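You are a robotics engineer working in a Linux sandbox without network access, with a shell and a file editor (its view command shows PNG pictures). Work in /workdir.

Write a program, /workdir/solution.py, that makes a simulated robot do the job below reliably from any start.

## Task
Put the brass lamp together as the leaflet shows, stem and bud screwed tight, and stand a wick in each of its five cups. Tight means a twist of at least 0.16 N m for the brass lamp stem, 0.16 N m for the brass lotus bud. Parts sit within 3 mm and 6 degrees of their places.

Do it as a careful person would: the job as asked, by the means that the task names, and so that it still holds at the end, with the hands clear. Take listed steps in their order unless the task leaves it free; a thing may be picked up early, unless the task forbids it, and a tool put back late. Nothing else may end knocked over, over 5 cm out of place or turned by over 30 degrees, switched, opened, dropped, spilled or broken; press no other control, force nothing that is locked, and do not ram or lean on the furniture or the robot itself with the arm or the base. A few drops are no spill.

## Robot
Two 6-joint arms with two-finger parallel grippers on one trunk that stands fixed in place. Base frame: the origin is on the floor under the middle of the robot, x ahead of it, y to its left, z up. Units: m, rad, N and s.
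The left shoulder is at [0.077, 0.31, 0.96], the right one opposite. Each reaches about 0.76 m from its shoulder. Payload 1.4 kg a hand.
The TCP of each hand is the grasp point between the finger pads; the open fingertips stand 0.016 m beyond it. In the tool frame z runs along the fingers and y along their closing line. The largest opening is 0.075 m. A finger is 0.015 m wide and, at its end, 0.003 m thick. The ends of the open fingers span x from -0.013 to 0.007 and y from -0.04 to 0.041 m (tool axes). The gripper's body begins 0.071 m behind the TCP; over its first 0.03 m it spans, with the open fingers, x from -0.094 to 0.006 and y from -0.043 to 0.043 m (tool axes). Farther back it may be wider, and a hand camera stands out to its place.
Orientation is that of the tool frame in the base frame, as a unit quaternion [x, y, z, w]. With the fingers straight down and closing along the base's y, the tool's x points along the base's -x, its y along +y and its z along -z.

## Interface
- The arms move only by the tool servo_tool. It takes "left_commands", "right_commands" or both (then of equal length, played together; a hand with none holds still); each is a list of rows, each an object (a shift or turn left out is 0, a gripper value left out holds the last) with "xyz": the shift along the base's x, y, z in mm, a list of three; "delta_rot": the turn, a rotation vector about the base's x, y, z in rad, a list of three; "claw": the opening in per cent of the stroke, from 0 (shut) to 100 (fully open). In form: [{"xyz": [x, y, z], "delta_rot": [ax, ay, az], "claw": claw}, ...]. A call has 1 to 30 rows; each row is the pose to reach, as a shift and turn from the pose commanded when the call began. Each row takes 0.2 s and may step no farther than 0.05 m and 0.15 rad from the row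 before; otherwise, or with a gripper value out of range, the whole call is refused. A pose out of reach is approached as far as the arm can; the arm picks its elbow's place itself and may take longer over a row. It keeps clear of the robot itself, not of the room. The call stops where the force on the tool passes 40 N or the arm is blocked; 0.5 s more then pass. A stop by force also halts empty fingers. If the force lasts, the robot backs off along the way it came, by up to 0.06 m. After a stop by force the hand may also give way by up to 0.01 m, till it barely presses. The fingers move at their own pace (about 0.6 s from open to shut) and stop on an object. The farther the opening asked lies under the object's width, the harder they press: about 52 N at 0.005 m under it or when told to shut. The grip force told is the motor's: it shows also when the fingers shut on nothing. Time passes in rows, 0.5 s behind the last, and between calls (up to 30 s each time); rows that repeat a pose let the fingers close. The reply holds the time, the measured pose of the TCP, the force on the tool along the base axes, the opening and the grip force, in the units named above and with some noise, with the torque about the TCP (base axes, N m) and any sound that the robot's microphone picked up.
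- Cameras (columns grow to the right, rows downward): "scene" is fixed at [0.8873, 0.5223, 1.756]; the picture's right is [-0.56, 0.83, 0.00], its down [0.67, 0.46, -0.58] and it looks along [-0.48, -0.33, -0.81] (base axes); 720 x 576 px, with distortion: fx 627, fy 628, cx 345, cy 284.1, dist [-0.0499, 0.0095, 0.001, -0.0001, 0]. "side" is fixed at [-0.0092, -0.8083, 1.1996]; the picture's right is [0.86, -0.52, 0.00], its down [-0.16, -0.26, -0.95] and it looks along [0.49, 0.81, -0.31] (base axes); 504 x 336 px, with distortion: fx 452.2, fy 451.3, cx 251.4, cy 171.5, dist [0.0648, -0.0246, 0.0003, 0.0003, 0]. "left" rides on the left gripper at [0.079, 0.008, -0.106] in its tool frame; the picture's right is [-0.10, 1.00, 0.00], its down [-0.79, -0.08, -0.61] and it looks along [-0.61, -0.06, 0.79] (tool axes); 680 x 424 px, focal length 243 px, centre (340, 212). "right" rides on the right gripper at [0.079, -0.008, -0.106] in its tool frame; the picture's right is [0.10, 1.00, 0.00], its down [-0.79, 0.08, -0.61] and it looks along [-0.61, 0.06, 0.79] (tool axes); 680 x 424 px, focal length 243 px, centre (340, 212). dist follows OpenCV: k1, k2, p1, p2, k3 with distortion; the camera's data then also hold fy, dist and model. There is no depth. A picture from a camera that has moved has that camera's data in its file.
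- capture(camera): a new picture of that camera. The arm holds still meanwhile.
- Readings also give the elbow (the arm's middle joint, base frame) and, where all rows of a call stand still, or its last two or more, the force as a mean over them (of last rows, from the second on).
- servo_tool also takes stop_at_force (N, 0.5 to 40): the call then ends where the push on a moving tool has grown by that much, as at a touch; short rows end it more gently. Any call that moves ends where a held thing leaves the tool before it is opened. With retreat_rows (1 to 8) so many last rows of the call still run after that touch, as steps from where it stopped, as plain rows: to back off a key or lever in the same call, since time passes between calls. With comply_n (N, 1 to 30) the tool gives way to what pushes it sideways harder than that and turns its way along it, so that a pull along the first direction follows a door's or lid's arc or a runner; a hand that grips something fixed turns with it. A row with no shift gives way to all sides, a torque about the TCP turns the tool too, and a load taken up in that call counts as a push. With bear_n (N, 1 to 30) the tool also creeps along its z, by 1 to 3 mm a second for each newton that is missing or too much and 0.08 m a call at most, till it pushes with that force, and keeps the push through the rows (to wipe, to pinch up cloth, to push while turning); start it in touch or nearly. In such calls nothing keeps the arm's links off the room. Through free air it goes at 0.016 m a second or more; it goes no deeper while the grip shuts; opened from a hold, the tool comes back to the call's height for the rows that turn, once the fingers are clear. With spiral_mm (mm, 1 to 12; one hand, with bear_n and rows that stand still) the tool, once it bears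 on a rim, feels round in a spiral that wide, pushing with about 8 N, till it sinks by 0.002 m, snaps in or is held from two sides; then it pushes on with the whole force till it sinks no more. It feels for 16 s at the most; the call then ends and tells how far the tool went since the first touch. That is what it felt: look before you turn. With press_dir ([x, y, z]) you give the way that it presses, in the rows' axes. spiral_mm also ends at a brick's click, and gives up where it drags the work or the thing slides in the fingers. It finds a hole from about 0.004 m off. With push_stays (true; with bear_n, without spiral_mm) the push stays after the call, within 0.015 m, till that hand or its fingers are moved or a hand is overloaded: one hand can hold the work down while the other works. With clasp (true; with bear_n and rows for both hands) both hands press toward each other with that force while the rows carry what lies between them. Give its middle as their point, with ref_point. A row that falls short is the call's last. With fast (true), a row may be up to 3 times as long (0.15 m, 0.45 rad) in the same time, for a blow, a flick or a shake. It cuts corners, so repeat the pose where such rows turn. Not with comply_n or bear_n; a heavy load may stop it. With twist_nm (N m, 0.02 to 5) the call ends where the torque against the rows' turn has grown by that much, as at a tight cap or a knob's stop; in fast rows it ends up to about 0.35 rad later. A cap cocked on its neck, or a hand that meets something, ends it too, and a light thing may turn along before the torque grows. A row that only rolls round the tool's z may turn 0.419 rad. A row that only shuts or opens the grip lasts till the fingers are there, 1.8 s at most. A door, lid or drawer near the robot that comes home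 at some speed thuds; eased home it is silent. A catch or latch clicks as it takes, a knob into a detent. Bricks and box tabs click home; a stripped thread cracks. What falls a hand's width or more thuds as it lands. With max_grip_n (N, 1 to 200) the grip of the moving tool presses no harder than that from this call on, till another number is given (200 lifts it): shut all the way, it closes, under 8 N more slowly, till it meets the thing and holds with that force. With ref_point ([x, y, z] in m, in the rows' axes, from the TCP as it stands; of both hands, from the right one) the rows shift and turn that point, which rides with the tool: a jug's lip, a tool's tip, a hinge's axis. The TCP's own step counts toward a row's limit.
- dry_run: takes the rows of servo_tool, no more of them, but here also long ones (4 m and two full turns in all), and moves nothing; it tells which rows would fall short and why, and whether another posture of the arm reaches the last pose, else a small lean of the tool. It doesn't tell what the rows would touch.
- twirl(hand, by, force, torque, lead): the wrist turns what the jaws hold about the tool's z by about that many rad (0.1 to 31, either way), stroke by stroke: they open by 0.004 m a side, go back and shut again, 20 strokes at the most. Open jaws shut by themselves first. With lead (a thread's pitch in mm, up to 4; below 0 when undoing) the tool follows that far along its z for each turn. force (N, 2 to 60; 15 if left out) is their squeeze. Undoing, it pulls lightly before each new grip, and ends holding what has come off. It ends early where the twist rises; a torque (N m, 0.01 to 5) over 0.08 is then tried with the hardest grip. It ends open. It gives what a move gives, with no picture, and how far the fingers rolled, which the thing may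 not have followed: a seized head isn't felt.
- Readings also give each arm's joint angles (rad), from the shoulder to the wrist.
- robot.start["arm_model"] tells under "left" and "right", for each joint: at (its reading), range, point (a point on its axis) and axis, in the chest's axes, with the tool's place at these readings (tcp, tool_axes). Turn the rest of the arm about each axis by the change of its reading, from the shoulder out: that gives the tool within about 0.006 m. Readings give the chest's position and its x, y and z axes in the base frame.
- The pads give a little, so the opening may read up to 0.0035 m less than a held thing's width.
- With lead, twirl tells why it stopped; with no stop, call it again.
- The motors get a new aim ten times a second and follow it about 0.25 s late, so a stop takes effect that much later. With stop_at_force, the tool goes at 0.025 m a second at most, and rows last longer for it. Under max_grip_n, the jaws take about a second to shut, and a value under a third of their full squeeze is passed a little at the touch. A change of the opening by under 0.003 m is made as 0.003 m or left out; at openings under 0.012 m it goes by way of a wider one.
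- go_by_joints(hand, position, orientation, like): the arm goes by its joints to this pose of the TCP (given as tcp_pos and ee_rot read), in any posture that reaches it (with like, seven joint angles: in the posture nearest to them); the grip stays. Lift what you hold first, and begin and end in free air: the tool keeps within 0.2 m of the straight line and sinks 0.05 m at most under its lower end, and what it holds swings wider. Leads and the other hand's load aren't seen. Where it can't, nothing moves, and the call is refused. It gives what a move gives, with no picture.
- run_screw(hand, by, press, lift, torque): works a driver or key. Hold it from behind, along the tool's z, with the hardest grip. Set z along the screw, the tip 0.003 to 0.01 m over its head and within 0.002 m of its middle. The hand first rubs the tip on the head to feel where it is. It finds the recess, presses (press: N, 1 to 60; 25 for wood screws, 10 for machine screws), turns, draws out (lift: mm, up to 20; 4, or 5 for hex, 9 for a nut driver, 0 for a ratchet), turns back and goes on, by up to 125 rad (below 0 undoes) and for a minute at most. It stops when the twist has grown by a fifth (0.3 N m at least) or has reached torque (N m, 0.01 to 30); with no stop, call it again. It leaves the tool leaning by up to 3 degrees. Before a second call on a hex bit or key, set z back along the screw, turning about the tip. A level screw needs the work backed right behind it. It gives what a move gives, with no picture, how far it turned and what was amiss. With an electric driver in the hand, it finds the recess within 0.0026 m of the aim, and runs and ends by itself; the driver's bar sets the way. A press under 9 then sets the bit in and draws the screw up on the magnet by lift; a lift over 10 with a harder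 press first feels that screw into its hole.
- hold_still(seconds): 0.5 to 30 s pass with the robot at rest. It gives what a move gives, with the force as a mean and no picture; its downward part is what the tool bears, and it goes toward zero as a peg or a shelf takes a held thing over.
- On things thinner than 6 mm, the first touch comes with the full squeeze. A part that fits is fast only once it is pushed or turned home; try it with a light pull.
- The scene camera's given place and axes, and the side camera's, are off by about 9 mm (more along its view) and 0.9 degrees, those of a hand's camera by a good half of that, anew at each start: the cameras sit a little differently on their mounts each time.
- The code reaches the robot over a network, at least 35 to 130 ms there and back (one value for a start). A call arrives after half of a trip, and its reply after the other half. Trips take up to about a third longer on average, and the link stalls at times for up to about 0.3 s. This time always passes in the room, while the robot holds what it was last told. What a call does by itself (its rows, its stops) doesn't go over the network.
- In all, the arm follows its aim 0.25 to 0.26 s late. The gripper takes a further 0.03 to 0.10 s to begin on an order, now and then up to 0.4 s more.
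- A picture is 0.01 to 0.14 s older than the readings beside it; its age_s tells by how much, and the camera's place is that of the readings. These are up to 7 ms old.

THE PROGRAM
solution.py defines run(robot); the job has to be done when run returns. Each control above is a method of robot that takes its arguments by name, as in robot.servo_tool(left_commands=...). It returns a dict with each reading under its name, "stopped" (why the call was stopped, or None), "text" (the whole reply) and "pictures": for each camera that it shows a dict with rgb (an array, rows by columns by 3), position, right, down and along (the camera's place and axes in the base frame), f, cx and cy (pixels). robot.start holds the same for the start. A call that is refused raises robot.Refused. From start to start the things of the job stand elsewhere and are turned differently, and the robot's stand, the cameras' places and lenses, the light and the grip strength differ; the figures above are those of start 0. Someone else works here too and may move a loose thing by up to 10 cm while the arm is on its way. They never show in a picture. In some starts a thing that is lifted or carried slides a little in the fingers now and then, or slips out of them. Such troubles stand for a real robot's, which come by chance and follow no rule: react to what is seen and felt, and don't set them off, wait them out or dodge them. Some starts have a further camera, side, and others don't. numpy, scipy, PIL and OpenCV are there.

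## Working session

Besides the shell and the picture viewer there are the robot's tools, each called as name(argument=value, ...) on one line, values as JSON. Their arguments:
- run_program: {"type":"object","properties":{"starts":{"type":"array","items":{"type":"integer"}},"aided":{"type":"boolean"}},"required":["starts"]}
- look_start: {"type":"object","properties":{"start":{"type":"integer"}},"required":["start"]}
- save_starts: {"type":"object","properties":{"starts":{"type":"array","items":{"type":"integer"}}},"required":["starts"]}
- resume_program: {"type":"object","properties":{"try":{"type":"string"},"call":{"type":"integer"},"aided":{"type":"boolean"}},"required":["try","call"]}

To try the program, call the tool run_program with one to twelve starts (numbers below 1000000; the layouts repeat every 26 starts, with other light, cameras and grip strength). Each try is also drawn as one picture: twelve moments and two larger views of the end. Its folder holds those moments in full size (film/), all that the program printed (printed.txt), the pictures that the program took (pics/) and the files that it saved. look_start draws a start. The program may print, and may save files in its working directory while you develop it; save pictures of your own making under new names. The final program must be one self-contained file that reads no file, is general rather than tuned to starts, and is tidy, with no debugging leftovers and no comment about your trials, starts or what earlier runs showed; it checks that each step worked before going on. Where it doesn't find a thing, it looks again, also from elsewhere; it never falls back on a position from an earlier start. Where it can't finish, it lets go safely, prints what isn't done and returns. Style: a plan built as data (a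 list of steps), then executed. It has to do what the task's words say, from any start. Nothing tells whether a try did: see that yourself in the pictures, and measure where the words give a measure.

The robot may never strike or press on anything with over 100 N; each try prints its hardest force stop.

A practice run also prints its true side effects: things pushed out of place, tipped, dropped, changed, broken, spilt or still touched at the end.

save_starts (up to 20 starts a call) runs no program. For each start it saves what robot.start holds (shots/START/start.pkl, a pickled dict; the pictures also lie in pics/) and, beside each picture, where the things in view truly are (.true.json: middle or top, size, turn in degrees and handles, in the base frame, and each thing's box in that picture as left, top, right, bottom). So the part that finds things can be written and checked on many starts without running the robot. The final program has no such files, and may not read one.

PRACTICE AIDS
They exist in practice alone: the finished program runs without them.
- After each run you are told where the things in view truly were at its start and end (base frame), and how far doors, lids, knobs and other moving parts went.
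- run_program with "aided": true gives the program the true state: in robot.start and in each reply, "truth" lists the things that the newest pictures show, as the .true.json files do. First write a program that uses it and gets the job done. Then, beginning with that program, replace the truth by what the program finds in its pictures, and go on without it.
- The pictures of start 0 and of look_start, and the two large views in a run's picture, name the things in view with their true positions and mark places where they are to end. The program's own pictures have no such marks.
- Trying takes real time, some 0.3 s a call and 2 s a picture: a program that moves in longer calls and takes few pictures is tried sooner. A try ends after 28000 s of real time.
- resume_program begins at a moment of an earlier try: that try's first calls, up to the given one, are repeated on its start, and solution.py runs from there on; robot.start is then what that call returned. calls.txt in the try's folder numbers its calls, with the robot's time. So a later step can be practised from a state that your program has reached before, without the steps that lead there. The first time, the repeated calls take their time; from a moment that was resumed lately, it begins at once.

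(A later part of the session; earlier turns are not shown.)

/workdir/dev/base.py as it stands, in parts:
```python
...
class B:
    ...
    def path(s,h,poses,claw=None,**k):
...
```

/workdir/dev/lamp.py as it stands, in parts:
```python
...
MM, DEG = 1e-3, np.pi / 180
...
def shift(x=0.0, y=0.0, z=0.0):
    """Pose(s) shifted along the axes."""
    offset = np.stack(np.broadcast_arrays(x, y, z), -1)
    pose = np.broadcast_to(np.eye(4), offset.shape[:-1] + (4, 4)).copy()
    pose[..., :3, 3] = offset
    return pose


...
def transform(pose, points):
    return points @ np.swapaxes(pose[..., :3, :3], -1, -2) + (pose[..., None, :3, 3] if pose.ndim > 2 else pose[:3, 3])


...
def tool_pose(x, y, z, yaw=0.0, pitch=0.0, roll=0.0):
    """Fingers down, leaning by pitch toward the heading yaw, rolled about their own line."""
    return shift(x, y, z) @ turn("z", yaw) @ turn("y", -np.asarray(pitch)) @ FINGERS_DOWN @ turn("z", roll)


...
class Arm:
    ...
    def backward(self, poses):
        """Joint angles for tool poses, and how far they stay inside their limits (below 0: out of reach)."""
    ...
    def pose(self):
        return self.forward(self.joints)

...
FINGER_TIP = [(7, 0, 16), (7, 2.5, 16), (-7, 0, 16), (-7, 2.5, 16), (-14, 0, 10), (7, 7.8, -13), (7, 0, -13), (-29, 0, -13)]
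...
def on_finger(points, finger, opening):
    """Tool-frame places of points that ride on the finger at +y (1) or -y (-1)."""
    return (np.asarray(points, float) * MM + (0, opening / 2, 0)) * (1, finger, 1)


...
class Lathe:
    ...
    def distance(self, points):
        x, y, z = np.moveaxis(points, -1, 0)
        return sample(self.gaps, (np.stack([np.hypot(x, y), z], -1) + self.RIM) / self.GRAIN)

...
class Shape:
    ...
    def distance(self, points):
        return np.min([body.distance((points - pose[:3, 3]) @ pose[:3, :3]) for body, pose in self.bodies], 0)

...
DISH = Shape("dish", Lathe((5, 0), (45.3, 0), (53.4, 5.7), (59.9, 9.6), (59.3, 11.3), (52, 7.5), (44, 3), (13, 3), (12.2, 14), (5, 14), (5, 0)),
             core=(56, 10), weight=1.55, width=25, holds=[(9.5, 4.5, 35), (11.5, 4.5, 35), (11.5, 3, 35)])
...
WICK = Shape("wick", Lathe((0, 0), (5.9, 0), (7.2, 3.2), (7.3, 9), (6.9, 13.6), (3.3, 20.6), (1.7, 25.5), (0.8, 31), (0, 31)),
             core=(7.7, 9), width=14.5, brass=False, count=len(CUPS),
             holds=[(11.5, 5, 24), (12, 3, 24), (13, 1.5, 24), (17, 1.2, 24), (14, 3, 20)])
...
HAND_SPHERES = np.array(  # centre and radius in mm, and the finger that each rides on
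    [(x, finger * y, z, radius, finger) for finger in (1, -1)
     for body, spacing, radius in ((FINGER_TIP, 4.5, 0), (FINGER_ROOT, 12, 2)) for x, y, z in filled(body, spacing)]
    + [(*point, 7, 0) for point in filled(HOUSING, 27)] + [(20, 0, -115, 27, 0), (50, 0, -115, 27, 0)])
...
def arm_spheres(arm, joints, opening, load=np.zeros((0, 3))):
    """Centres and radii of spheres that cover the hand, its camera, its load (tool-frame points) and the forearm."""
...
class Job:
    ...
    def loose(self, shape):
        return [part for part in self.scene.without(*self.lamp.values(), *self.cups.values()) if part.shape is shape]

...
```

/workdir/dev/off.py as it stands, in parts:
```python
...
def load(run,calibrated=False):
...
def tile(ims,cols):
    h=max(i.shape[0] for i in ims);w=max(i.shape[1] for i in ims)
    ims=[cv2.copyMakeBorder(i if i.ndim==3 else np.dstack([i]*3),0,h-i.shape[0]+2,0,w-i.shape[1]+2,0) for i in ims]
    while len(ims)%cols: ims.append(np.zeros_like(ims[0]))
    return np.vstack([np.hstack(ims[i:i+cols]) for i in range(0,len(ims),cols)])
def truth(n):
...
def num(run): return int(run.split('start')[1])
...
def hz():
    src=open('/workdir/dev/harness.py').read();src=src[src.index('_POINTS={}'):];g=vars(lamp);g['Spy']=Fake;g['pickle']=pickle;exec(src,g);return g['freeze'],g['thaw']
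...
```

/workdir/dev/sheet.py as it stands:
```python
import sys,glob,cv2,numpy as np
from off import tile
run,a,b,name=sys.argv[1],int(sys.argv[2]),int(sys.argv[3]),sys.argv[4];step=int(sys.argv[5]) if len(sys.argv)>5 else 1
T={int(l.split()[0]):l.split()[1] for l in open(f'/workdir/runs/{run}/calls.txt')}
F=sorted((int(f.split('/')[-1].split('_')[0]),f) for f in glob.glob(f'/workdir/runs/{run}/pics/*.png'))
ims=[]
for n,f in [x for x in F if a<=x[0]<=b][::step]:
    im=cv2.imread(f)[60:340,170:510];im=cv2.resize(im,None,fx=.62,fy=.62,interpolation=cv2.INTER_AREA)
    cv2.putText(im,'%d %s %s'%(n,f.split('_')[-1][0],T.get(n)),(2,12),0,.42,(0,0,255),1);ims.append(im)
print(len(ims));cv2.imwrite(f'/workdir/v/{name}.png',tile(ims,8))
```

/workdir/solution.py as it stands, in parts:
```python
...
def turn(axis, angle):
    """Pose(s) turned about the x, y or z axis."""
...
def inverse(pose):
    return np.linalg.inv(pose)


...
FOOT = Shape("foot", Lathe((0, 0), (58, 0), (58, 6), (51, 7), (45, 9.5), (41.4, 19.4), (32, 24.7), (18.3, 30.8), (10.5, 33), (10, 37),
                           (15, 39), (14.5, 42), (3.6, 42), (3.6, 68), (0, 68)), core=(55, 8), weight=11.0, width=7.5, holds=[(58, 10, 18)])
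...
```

View /workdir/v/s1.png

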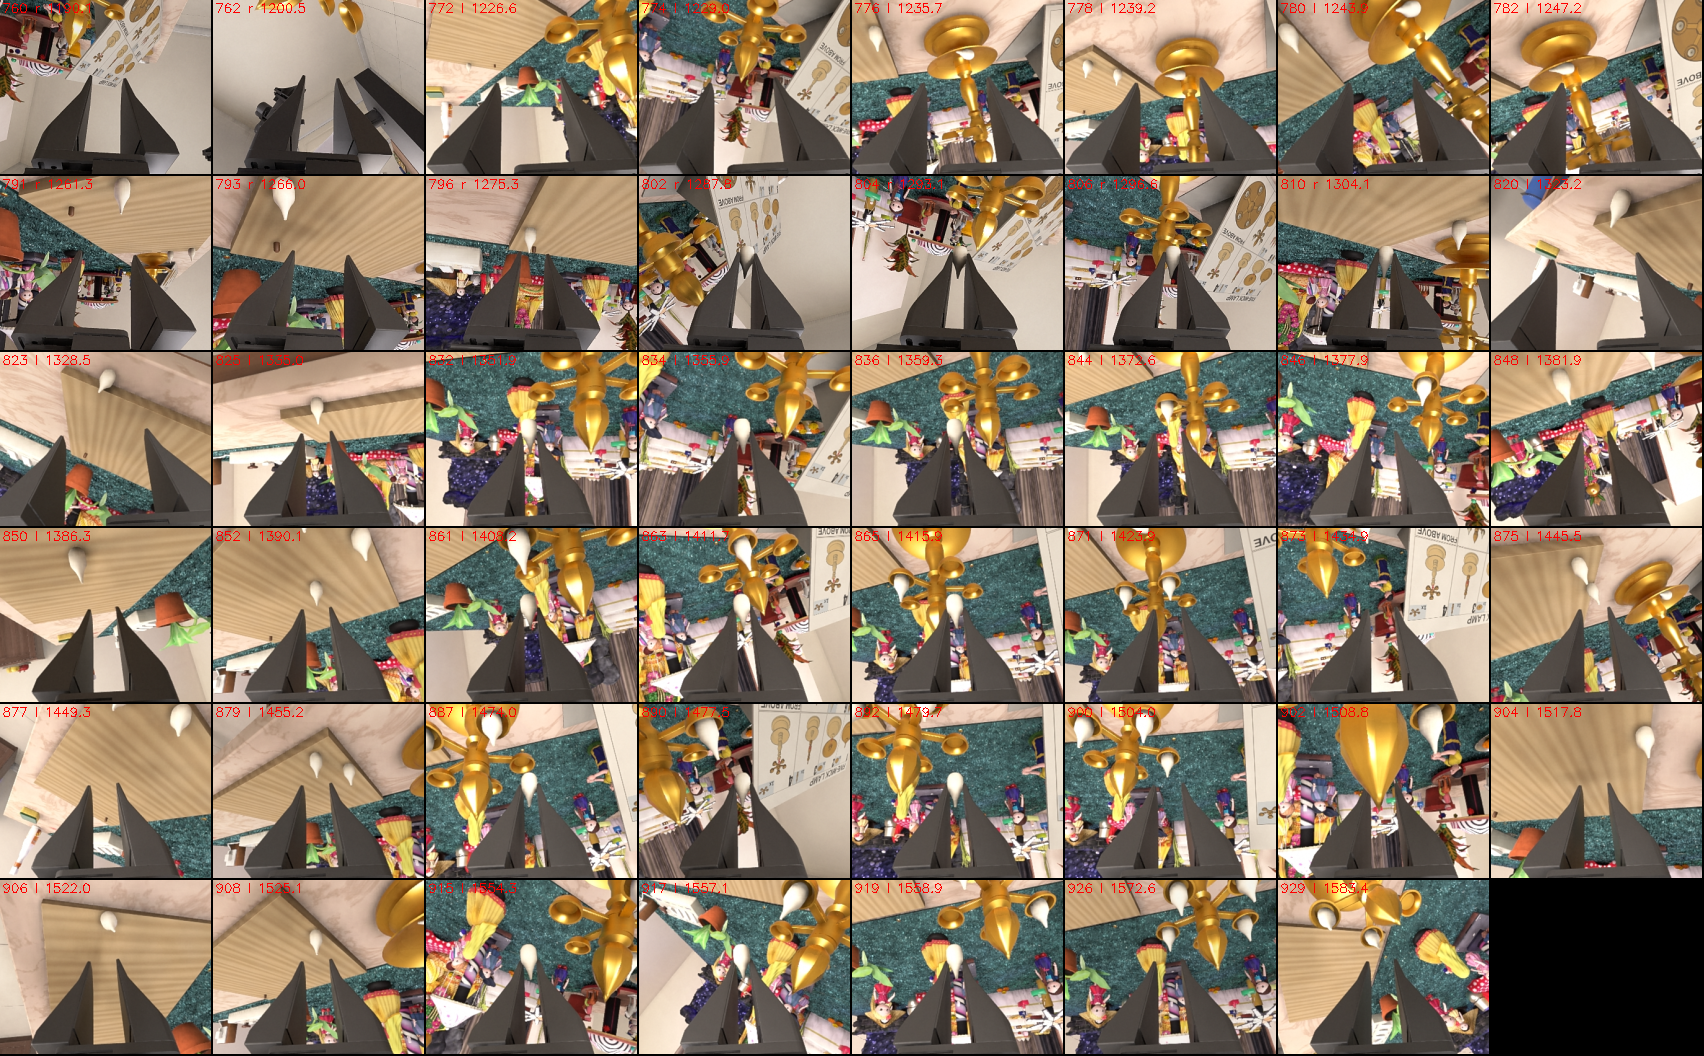

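```bash
cd /workdir/dev; python sheet.py 028_start104 690 762 s1; python sheet.py 028_start104 930 1160 s2
```

```text
19
40
```

View /workdir/v/s1.png

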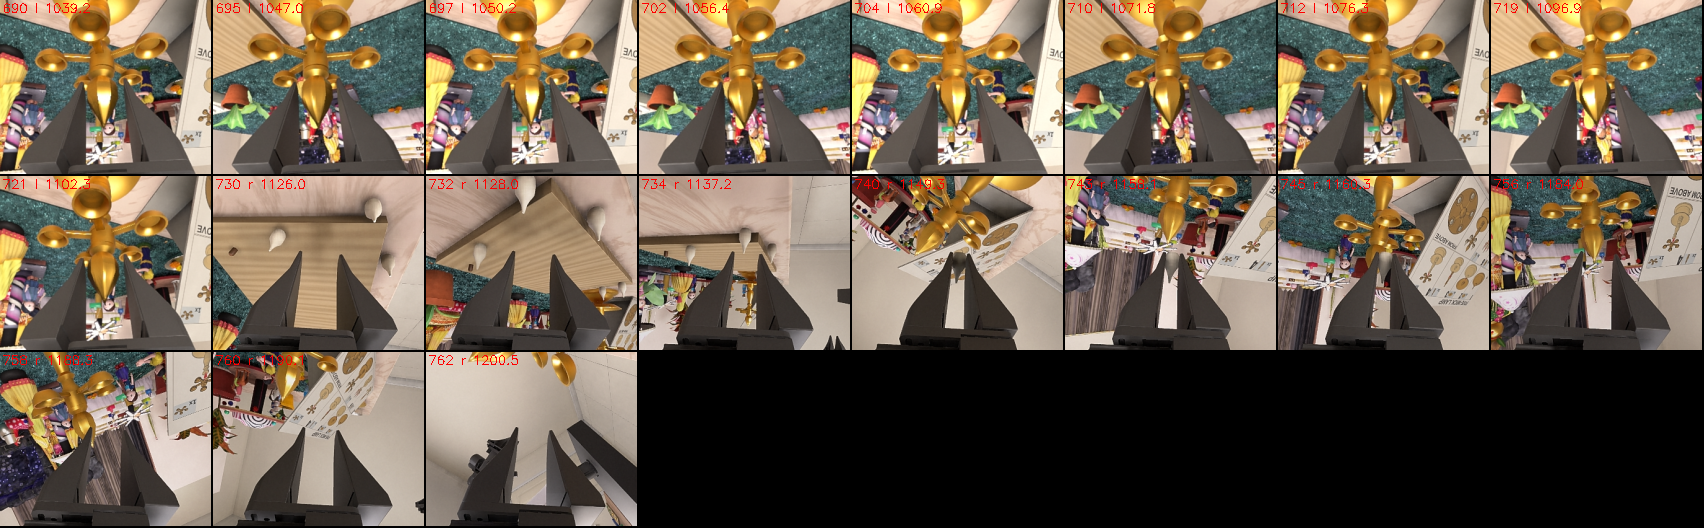

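View /workdir/v/s2.png

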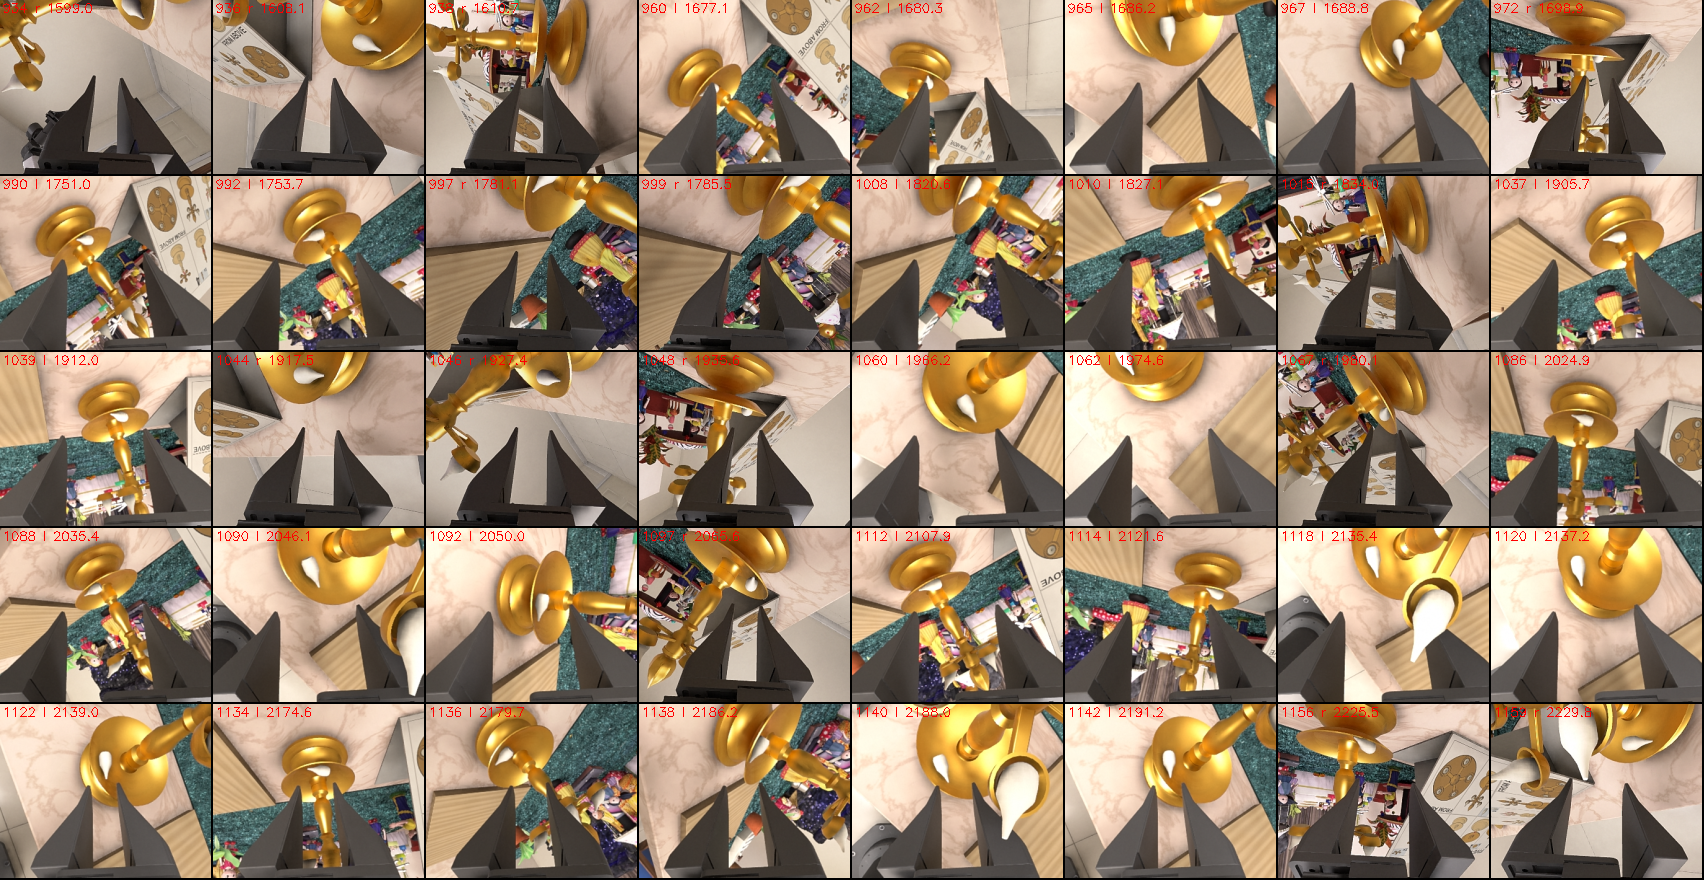

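```bash
cd /workdir/dev; sed -n 744,757p ../runs/028_start104/calls.txt; python - <<'E'
from off import *
ims=[]
a=cv2.imread('/workdir/start0/pics/000_side.png');print(a.shape)
b=cv2.imread('/workdir/runs/028_start104/film/06_1039s.png');print(b.shape)
c=cv2.imread('/workdir/runs/028_start104/film/09_1948s.png')
d=cv2.imread('/workdir/runs/028_start104/film/01_49s.png')
s=b.shape[1]/250
cr=lambda im,x,y,r:cv2.resize(im[max(int((y-r)*s),0):int((y+r)*s),int((x-r)*s):int((x+r)*s)],(500,500),interpolation=cv2.INTER_CUBIC)
cv2.imwrite('/workdir/v/s1.png',tile([cv2.resize(a,None,fx=1.5,fy=1.5),cr(b,152,65,42),cr(c,140,70,42),cr(d,130,100,42)],2))
E
```

```text
744 1159.5 s servo_tool
745 1160.3 s servo_tool
746 1162.2 s servo_tool
747 1167.8 s servo_tool
748 1168.1 s capture
749 1172.0 s servo_tool
750 1172.1 s capture
751 1175.1 s servo_tool
752 1175.2 s capture
753 1176.5 s servo_tool
754 1177.5 s servo_tool
755 1183.9 s servo_tool
756 1184.0 s capture
757 1186.9 s servo_tool
(336, 504, 3)
(400, 640, 3)
```

View /workdir/v/s1.png

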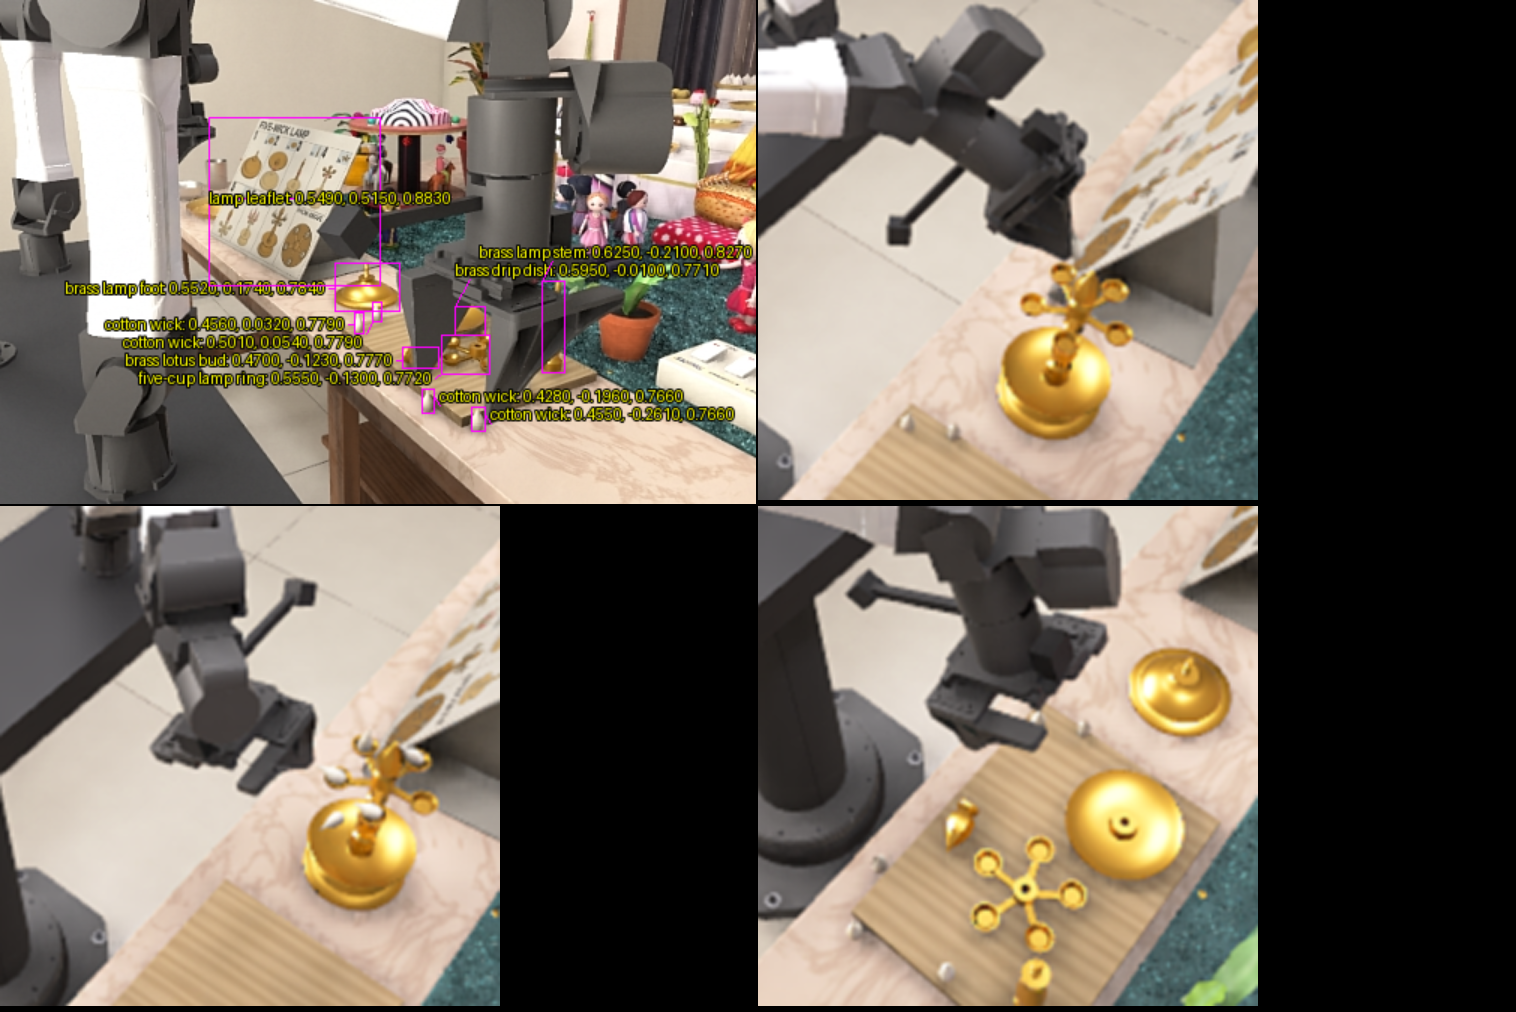

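```bash
cd /workdir/dev; export OMP_NUM_THREADS=1 OPENBLAS_NUM_THREADS=1; cat > scoop0.py <<'E'
from off import *
import sys
def spheres(arm,joints,opening,slim):
    c,r=arm_spheres(arm,joints,opening);r=r.copy();n=len(HAND_SPHERES)
    if slim:
        r[n-2:n]=10*MM;c[...,n:n+4,:]=c[...,n:n+4,:].mean(-2,keepdims=True);r[n:n+4]=21*MM
    return c,r
for run in sys.argv[1:]:
    L=pickle.load(open(f'/workdir/runs/{run}/log.pkl','rb')) if 0 else None
    job=hz()[1](open(glob.glob(f'/workdir/runs/{run}/state_s12_*.pkl')[0],'rb').read(),None)[1];sc=job.scene
    sc.fixtures['leaflet'][0,1]+=0.08
    dish=job.lamp[DISH];others=[p for p in sc.parts if p is not dish and p not in job.loose(WICK)]
    print(run,dish.pose[:3,3])
    yaw,pitch,roll=[a.ravel()*DEG for a in np.meshgrid(np.arange(-150,151,10),np.arange(40,76,4),np.arange(-120,121,10))]
    R=tool_pose(0*yaw,0*yaw,0*yaw,yaw,pitch,roll)
    keep=abs(R[:,2,1])<np.sin(42*DEG);R=R[keep];yaw,pitch,roll=yaw[keep],pitch[keep],roll[keep]
    tilt=abs(np.arcsin(R[:,2,1]))/DEG
    for slim in (1,):
      for r in (22,30,36):
        row={15:[],28:[],42:[]}
        for b in np.arange(0,360,30)*DEG:
            core=transform(dish.pose,np.array([r*np.cos(b),r*np.sin(b),10.3])*MM);op=28*MM
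            P=shift(*core)@R@shift(0,0,-11*MM)
            low=np.min([transform(P,on_finger(FINGER_TIP,f,15*MM))[...,2].min(-1) for f in(1,-1)],0)
            P=shift(z=np.maximum(core[2]-6.3*MM-low,0))@P
            J,sl=zip(*[a.backward(np.array([P,P@shift(z=-.05)])) for a in job.arms]);best={k:(-99,) for k in row}
            for a,j,s in zip(job.arms,J,sl):
                ok=np.flatnonzero(s.min(0)>.05)
                if not len(ok): continue
                c,rad=spheres(a,j[0,ok],op,slim)
                g=(sc.distance(c,others)-rad).min(1);d=(dish.distance(c)-rad).min(1)
                g=np.where(d>-4*MM,g,-99)
                for k in row:
                    gg=np.where(tilt[ok]<k,g,-99);i=gg.argmax()
                    if gg[i]>best[k][0]: best[k]=(gg[i],a.name[0],yaw[ok[i]]/DEG,pitch[ok[i]]/DEG,roll[ok[i]]/DEG)
            for k in row: row[k].append('%4.0f%s'%(max(best[k][0]*1e3,-99),best[k][1] if len(best[k])>1 else ' '))
        for k in row: print(' r',r,'tilt<',k,' '.join(row[k]))
E
time python scoop0.py 026_start4 026_start62 026_start72
```

```text
026_start4 [0.417 0.218 0.792]
 r 22 tilt< 15   -2l   -3l   -2r   -1r    3l    4l    6l    7l    4l    3r    2r   -1r
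 r 22 tilt< 28   -2l   -3l   -2r   -1r    3l    5l    6l    7l    5l    6r    5r   -1r
 r 22 tilt< 42    4l    0l    3l    5l    4r    5r    6l    7l    6r    6r    6r    5r
 r 30 tilt< 15   -2r   -1l    0l    0l    8l    9l   12r   11r    7l    7r    5r    1r
 r 30 tilt< 28    0r   -1l    1l    2l    8l    9l   12r   12r   11l   12r    7r    6r
 r 30 tilt< 42    6l    1l    4l    8l   10l   11r   12r   13l   13r   12r   12r    9r
 r 36 tilt< 15   -1r    1r   -1l    4l   11l   11l   15l   14r   11l   10r    9r    2l
 r 36 tilt< 28    5r    1r    5l    6l   11l   14r   16r   17r   15l   17r   11r    9r
 r 36 tilt< 42    9r    5l    6l   11l   14l   16r   17r   17r   16r   17r   16r   14r
026_start62 [0.424 0.135 0.792]
 r 22 tilt< 15   -3l   -3l   -1l   -2l    3l    5l    7l    5l    3l    2r    1r   -0r
 r 22 tilt< 28   -3l   -3l   -1l   -1l    4l    5l    7l    5l    3r    6r    3r    1r
 r 22 tilt< 42    3r   -1l    2l   -0l    5r    6r    7l    6r    6r    6r    6r    5r
 r 30 tilt< 15   -1r    1l   -1l    1l    8l   10l   12l    9l    8r    6r    7r    0r
 r 30 tilt< 28    1r    1l   -0l    2l    8l   12r   12l   12l    9r   12r    7r    6r
 r 30 tilt< 42    5r    1l    4l    5l    8l   12r   12l   12l   11l   12r   11r    9r
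 r 36 tilt< 15    1r    1r    1l    4l    9l   12r   13l   12r    9l    8r    8r    2r
 r 36 tilt< 28    4r    2r    3l    5r    9l   17r   17r   17l   13r   15r   10r    7r
 r 36 tilt< 42    6r    3l    5l    7l   11r   17r   17r   17l   16l   17r   15r    8r
026_start72 [0.528 0.098 0.792]
 r 22 tilt< 15   -1l   -5l   -2r   -2l    1l    5l    7l    6r    4r    4r    3r   -2l
 r 22 tilt< 28   -1l   -5l   -2r   -1l    5l    7l    7l    7l    6r    6r    4r   -2l
 r 22 tilt< 42   -1l   -3l   -1l    1r    5r    7l    7l    7l    6r    6r    5r    2r
 r 30 tilt< 15    0r   -1l   -1l    2l    4l    9l   13r   11l   10r    7r    5r   -1r
 r 30 tilt< 28    0r   -1l   -1l    2l    9l   12l   13r   12r   11r   12r    9r    2r
 r 30 tilt< 42    0r   -1l    0l    3l    9l   12l   13r   13l   12r   13r    9r    5r
 r 36 tilt< 15    1r   -2l    1l    5r    8l   14l   14l   14l   11r   10r    8r    0r
 r 36 tilt< 28    1r   -2l    1l    5r   12l   17l   17r   17l   17r   17r   12r    5r
 r 36 tilt< 42    1r    1l    3l    6l   13l   17l   17r   17l   17l   17r   14r    5r
real	0m49.316s
user	0m50.544s
sys	0m1.844s
```

```bash
cd /workdir; sed -n 1,16p layouts.txt; python - <<'E'
import json,glob,numpy as np
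for n in range(26):
    T={}
    for f in glob.glob(f'/workdir/shots/{n}/**/*.true.json',recursive=True):
        d=json.load(open(f))
        for t in (d if isinstance(d,list) else d.get('things',[])): T[t['name']]=t
    if n==0: print(list(T)); print(T.get('lamp leaflet'))
    L=T.get('lamp leaflet');F=T['brass lamp foot'];B=T['lamp parts board'];S=T.get('sponge')
    c=lambda t:np.array(t['centre'])
    if L: print(n,'leaf-sponge',(c(L)-c(S)).round(3)[:2] if S else None,'leaf-foot',(c(L)-c(F)).round(3)[:2],'foot-sponge',(c(F)-c(S)).round(3)[:2] if S else None,'board-sponge',(c(B)-c(S)).round(3)[:2] if S else None,L['yaw'])
E
```

```text
== 0 [0.8873, 0.5223, 1.756] True
   brass drip dish        (0.595, -0.01, 0.771) [0.12, 0.12, 0.014] -90.0 0 [0.764, 0.778]
   brass lamp foot        (0.552, 0.174, 0.784) [0.116, 0.116, 0.068] -66.0 0 [0.75, 0.818]
   brass lamp stem        (0.625, -0.21, 0.827) [0.027, 0.027, 0.127] -90.0 0 [0.764, 0.891]
   brass lotus bud        (0.47, -0.123, 0.777) [0.027, 0.027, 0.053] -165.0 90 [0.761, 0.793]
   cotton wick            (0.428, -0.196, 0.766) [0.015, 0.015, 0.031] -43.0 0 [0.75, 0.781]
   cotton wick            (0.455, -0.261, 0.766) [0.015, 0.015, 0.031] -61.0 0 [0.75, 0.781]
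   cotton wick            (0.456, 0.032, 0.779) [0.015, 0.015, 0.031] 176.0 0 [0.764, 0.795]
   cotton wick            (0.501, 0.054, 0.779) [0.015, 0.015, 0.031] 169.0 0 [0.764, 0.795]
   cotton wick            (0.551, -0.237, 0.779) [0.015, 0.015, 0.031] -89.0 0 [0.764, 0.795]
   five-cup lamp ring     (0.555, -0.13, 0.772) [0.114, 0.111, 0.016] -90.0 0 [0.764, 0.78]
   lamp leaflet           (0.549, 0.515, 0.883) [0.42, 0.193, 0.265] -85.0 0 [0.75, 1.015]
   sponge                 (0.5, -0.59, 0.766) None None None None
== 1 [0.8085, 0.7877, 1.5723] True
   brass drip dish        (0.445, 0.04, 0.771) [0.12, 0.12, 0.014] -90.0 0 [0.764, 0.778]
   brass lamp foot        (0.459, 0.229, 0.784) [0.116, 0.116, 0.068] -135.0 0 [0.75, 0.818]
['brass lamp foot', 'brass drip dish', 'five-cup lamp ring', 'cotton wick', 'brass lamp stem', 'brass lotus bud', 'lamp leaflet', 'sponge']
{'name': 'lamp leaflet', 'centre': [0.549, 0.515, 0.883], 'size': [0.42, 0.193, 0.265], 'yaw': -85.0, 'tilt': 0, 'foot_top_z': [0.75, 1.015], 'box': [271, 192, 595, 424]}Traceback (most recent call last):
  File "<stdin>", line 8, in <module>
KeyError: 'lamp parts board'
```

```bash
cd /workdir; grep -h " route " runs/026*/out.txt runs/025*/out.txt | awk '{print $3,$4,$5, ($NF=="relay"?"relay":"")}' | sort -k1,1 -k3,3n | awk '{a[$1]=a[$1]" "substr($2,1,1)$3 substr($4,1,1)} END{for(k in a) print k":"a[k]}'
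```

```text
wick: l2.7 l2.7 l2.7 l2.7 l2.7 l2.7 l2.7 l2.7 l2.7 l2.7 l2.7 l2.9 l3.0 l3.0 l3.0 l3.0 l3.0 l3.0 l3.0 l3.0 l3.0 l3.0 l3.0 l3.0 r3.0 r3.0 r3.0 r3.0 l3.1 l3.1 l3.1 l3.1 r3.1 r3.1 l3.2 l3.2 l3.2 l3.2 l3.2 l3.2 r3.2 r3.2 r3.2 r3.2 r3.2 l3.3 r3.3 r3.3 l3.5 r3.5 r3.7 l3.9 r3.9 r4.0 r4.0 l4.1 r4.1 r4.2 l4.3 r4.3 r4.3 r4.4 r4.5 r4.7 l4.8 l5.0 r5.0 r5.3 l5.5 r5.5 r6.3 l6.7 r7.1 l7.5 r7.6r r7.7 r8.0r r8.4 l9.0 l9.1 r9.8 l10.0 r10.6r r10.9 l11.5r r12.5r r12.9r r13.0r r14.8r r15.0r r15.3r l19.7r r21.3r
dish: l0.7 l0.9 l0.9 l0.9 l0.9 l0.9 l0.9 l0.9 l0.9 r1.2 l1.3 l1.3 l1.3 r1.3 r1.3 r1.4
bud: r0.9 r0.9 r1.1 r1.1 r1.1 l1.2 r1.2 l1.3 r1.4 r2.1 r2.4 r2.8 l3.8 r6.4 r6.9r r7.2 r7.3r r9.6r r10.2 r11.2r r12.3r
ring: l0.5 l0.5 l0.6 l0.7 l0.7 l0.7 l0.7 r0.7 r0.7 l0.9 l0.9 l0.9 l1.0 r1.0 r4.2
stem: l0.1 r0.1 r0.1 l0.2 l0.2 l0.2 r0.2 r0.2 r0.2 r0.2 r0.2 r0.2 r0.4 r0.4 r0.4 r0.4
```

```bash
cd /workdir/dev; python - <<'E'
from off import *
for n in range(26):
    T={nm:(c,y) for nm,c,y,t in truth(n)}
    L=T.get('lamp leaflet');F=T['brass lamp foot'][0];S=T.get('sponge');st=T['brass lamp stem'][0]
    if L and S: S=S[0];print(n,'leaf-sponge',(L[0]-S).round(3)[:2],'leaf-foot',(L[0]-F).round(3)[:2],'foot-sponge',(F-S).round(3)[:2],'stem-sponge',(st-S).round(3)[:2],L[1])
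import pickle
for r in ('026_start4','026_start62','026_start72'):
    job=hz()[1](open(glob.glob(f'/workdir/runs/{r}/state_s2_*.pkl')[0],'rb').read(),None)[1];S={nm:c for nm,c,y,t in truth(num(r))}['sponge']
    print(r,job.scene.mat[:2,3]-S[:2],job.scene.board.pose[:2,3]-S[:2])
E
```

```text
0 leaf-sponge [0.049 1.105] leaf-foot [-0.003  0.341] foot-sponge [0.052 0.764] stem-sponge [0.125 0.38 ] -85.0
12 leaf-sponge [0.047 1.094] leaf-foot [-0.036  0.321] foot-sponge [0.083 0.773] stem-sponge [0.125 0.38 ] -94.0
22 leaf-sponge [0.028 1.123] leaf-foot [-0.015  0.348] foot-sponge [0.043 0.775] stem-sponge [0.125 0.38 ] -90.0
026_start4 [0.18  0.511] [0.04 0.51]Traceback (most recent call last):
  File "<stdin>", line 8, in <module>
KeyError: 'sponge'
```

View /workdir/start0/pics/000_scene.png

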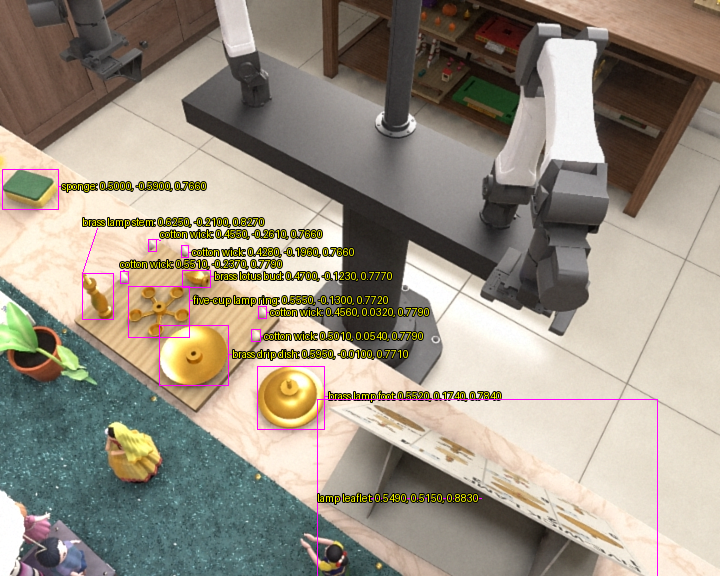

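```bash
cd /workdir/dev; cmp solution_028.py ../solution.py && echo "solution.py = 028 build"; diff -rq src src_bak9 && echo "src = bak9"; export OMP_NUM_THREADS=1; python - <<'E'
from off import *
for run in sorted(glob.glob('/workdir/runs/02[567]_start*')):
    if not os.path.exists(run+'/log.pkl') or not glob.glob(run+'/state_s2_*'): continue
    L=pickle.load(open(run+'/log.pkl','rb'));T={}
    for c in L['calls'][:200][::-1]:
        for t in c[2].get('truth') or []: T[t['name']]=t
    job=hz()[1](open(glob.glob(run+'/state_s2_*')[0],'rb').read(),None)[1];M=inverse(job.scene.mat)
    if 'lamp leaflet' in T:
        t=T['lamp leaflet'];c=transform(M,np.array(t['centre']));f=transform(M,job.lamp[FOOT].middle)
        P=M@shift(*t['centre'])@turn('z',t['yaw']*DEG);cs=transform(P,np.array([[.21,-.0965,0],[.21,.0965,0],[-.21,-.0965,0]]))
        print(run[-9:],'leaf',c[:2],t['yaw'],'foot',f[:2],'corners',cs[:,:2].ravel(),'gap %.3f'%(cs[:2,1].min()-f[1]))
E
```

```text
solution.py = 028 build
src = bak9
25_start3 leaf [-0.16   0.597] -92.0 foot [-0.148  0.266] corners [-0.264  0.39  -0.071  0.384 -0.249  0.81 ] gap 0.117
5_start59 leaf [-0.163  0.663] -89.0 foot [-0.111  0.279] corners [-0.257  0.452 -0.064  0.454 -0.262  0.872] gap 0.173
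5_start65 leaf [-0.12  0.6 ] -94.0 foot [-0.153  0.252] corners [-0.23   0.397 -0.037  0.384 -0.202  0.816] gap 0.132
5_start70 leaf [-0.129  0.652] -96.0 foot [-0.068  0.251] corners [-0.248  0.454 -0.056  0.433 -0.202  0.871] gap 0.182
5_start73 leaf [-0.136  0.627] -95.0 foot [-0.094  0.311] corners [-0.249  0.426 -0.057  0.41  -0.215  0.844] gap 0.099
26_start4 leaf [-0.125  0.637] -89.0 foot [-0.161  0.301] corners [-0.219  0.426 -0.026  0.428 -0.224  0.846] gap 0.124
6_start54 leaf [-0.123  0.625] -88.0 foot [-0.105  0.3  ] corners [-0.212  0.412 -0.019  0.418 -0.227  0.832] gap 0.112
6_start57 leaf [-0.146  0.606] -90.0 foot [-0.152  0.282] corners [-0.243  0.396 -0.05   0.396 -0.243  0.816] gap 0.114
6_start61 leaf [-0.157  0.631] -90.0 foot [-0.134  0.293] corners [-0.251  0.42  -0.058  0.422 -0.255  0.84 ] gap 0.127
6_start62 leaf [-0.122  0.669] -91.0 foot [-0.112  0.284] corners [-0.221  0.46  -0.028  0.458 -0.216  0.88 ] gap 0.173
6_start63 leaf [-0.145  0.638] -92.0 foot [-0.118  0.31 ] corners [-0.246  0.43  -0.053  0.426 -0.237  0.85 ] gap 0.116
6_start69 leaf [-0.13   0.658] -94.0 foot [-0.066  0.335] corners [-0.242  0.456 -0.049  0.441 -0.211  0.875] gap 0.106
6_start72 leaf [-0.125  0.614] -92.0 foot [-0.063  0.276] corners [-0.23   0.408 -0.037  0.4   -0.212  0.828] gap 0.124
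6_start74 leaf [-0.161  0.631] -90.0 foot [-0.142  0.28 ] corners [-0.255  0.42  -0.062  0.422 -0.259  0.84 ] gap 0.140
6_start75 leaf [-0.146  0.592] -94.0 foot [-0.145  0.292] corners [-0.255  0.388 -0.063  0.376 -0.23   0.807] gap 0.084
_start102 leaf [-0.122  0.566] -88.0 foot [-0.125  0.26 ] corners [-0.211  0.352 -0.018  0.36  -0.227  0.772] gap 0.093
7_start78 leaf [-0.14   0.613] -85.0 foot [-0.132  0.27 ] corners [-0.218  0.395 -0.026  0.412 -0.254  0.814] gap 0.126
7_start79 leaf [-0.149  0.645] -85.0 foot [-0.074  0.276] corners [-0.226  0.427 -0.034  0.445 -0.264  0.845] gap 0.151
7_start83 leaf [-0.146  0.606] -90.0 foot [-0.151  0.282] corners [-0.243  0.396 -0.05   0.396 -0.243  0.816] gap 0.114
7_start84 leaf [-0.135  0.66 ] -92.0 foot [-0.102  0.31 ] corners [-0.238  0.453 -0.045  0.447 -0.225  0.873] gap 0.137
7_start86 leaf [-0.133  0.616] -85.0 foot [-0.114  0.276] corners [-0.211  0.398 -0.019  0.415 -0.247  0.817] gap 0.122
7_start90 leaf [-0.146  0.598] -94.0 foot [-0.101  0.279] corners [-0.256  0.395 -0.063  0.382 -0.228  0.814] gap 0.103
7_start92 leaf [-0.136  0.632] -85.0 foot [-0.1    0.293] corners [-0.213  0.414 -0.02   0.432 -0.251  0.832] gap 0.121
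7_start93 leaf [-0.159  0.64 ] -91.0 foot [-0.078  0.313] corners [-0.259  0.432 -0.066  0.428 -0.252  0.852] gap 0.115
7_start94 leaf [-0.139  0.641] -96.0 foot [-0.14   0.282] corners [-0.255  0.441 -0.063  0.423 -0.215  0.859] gap 0.141
```

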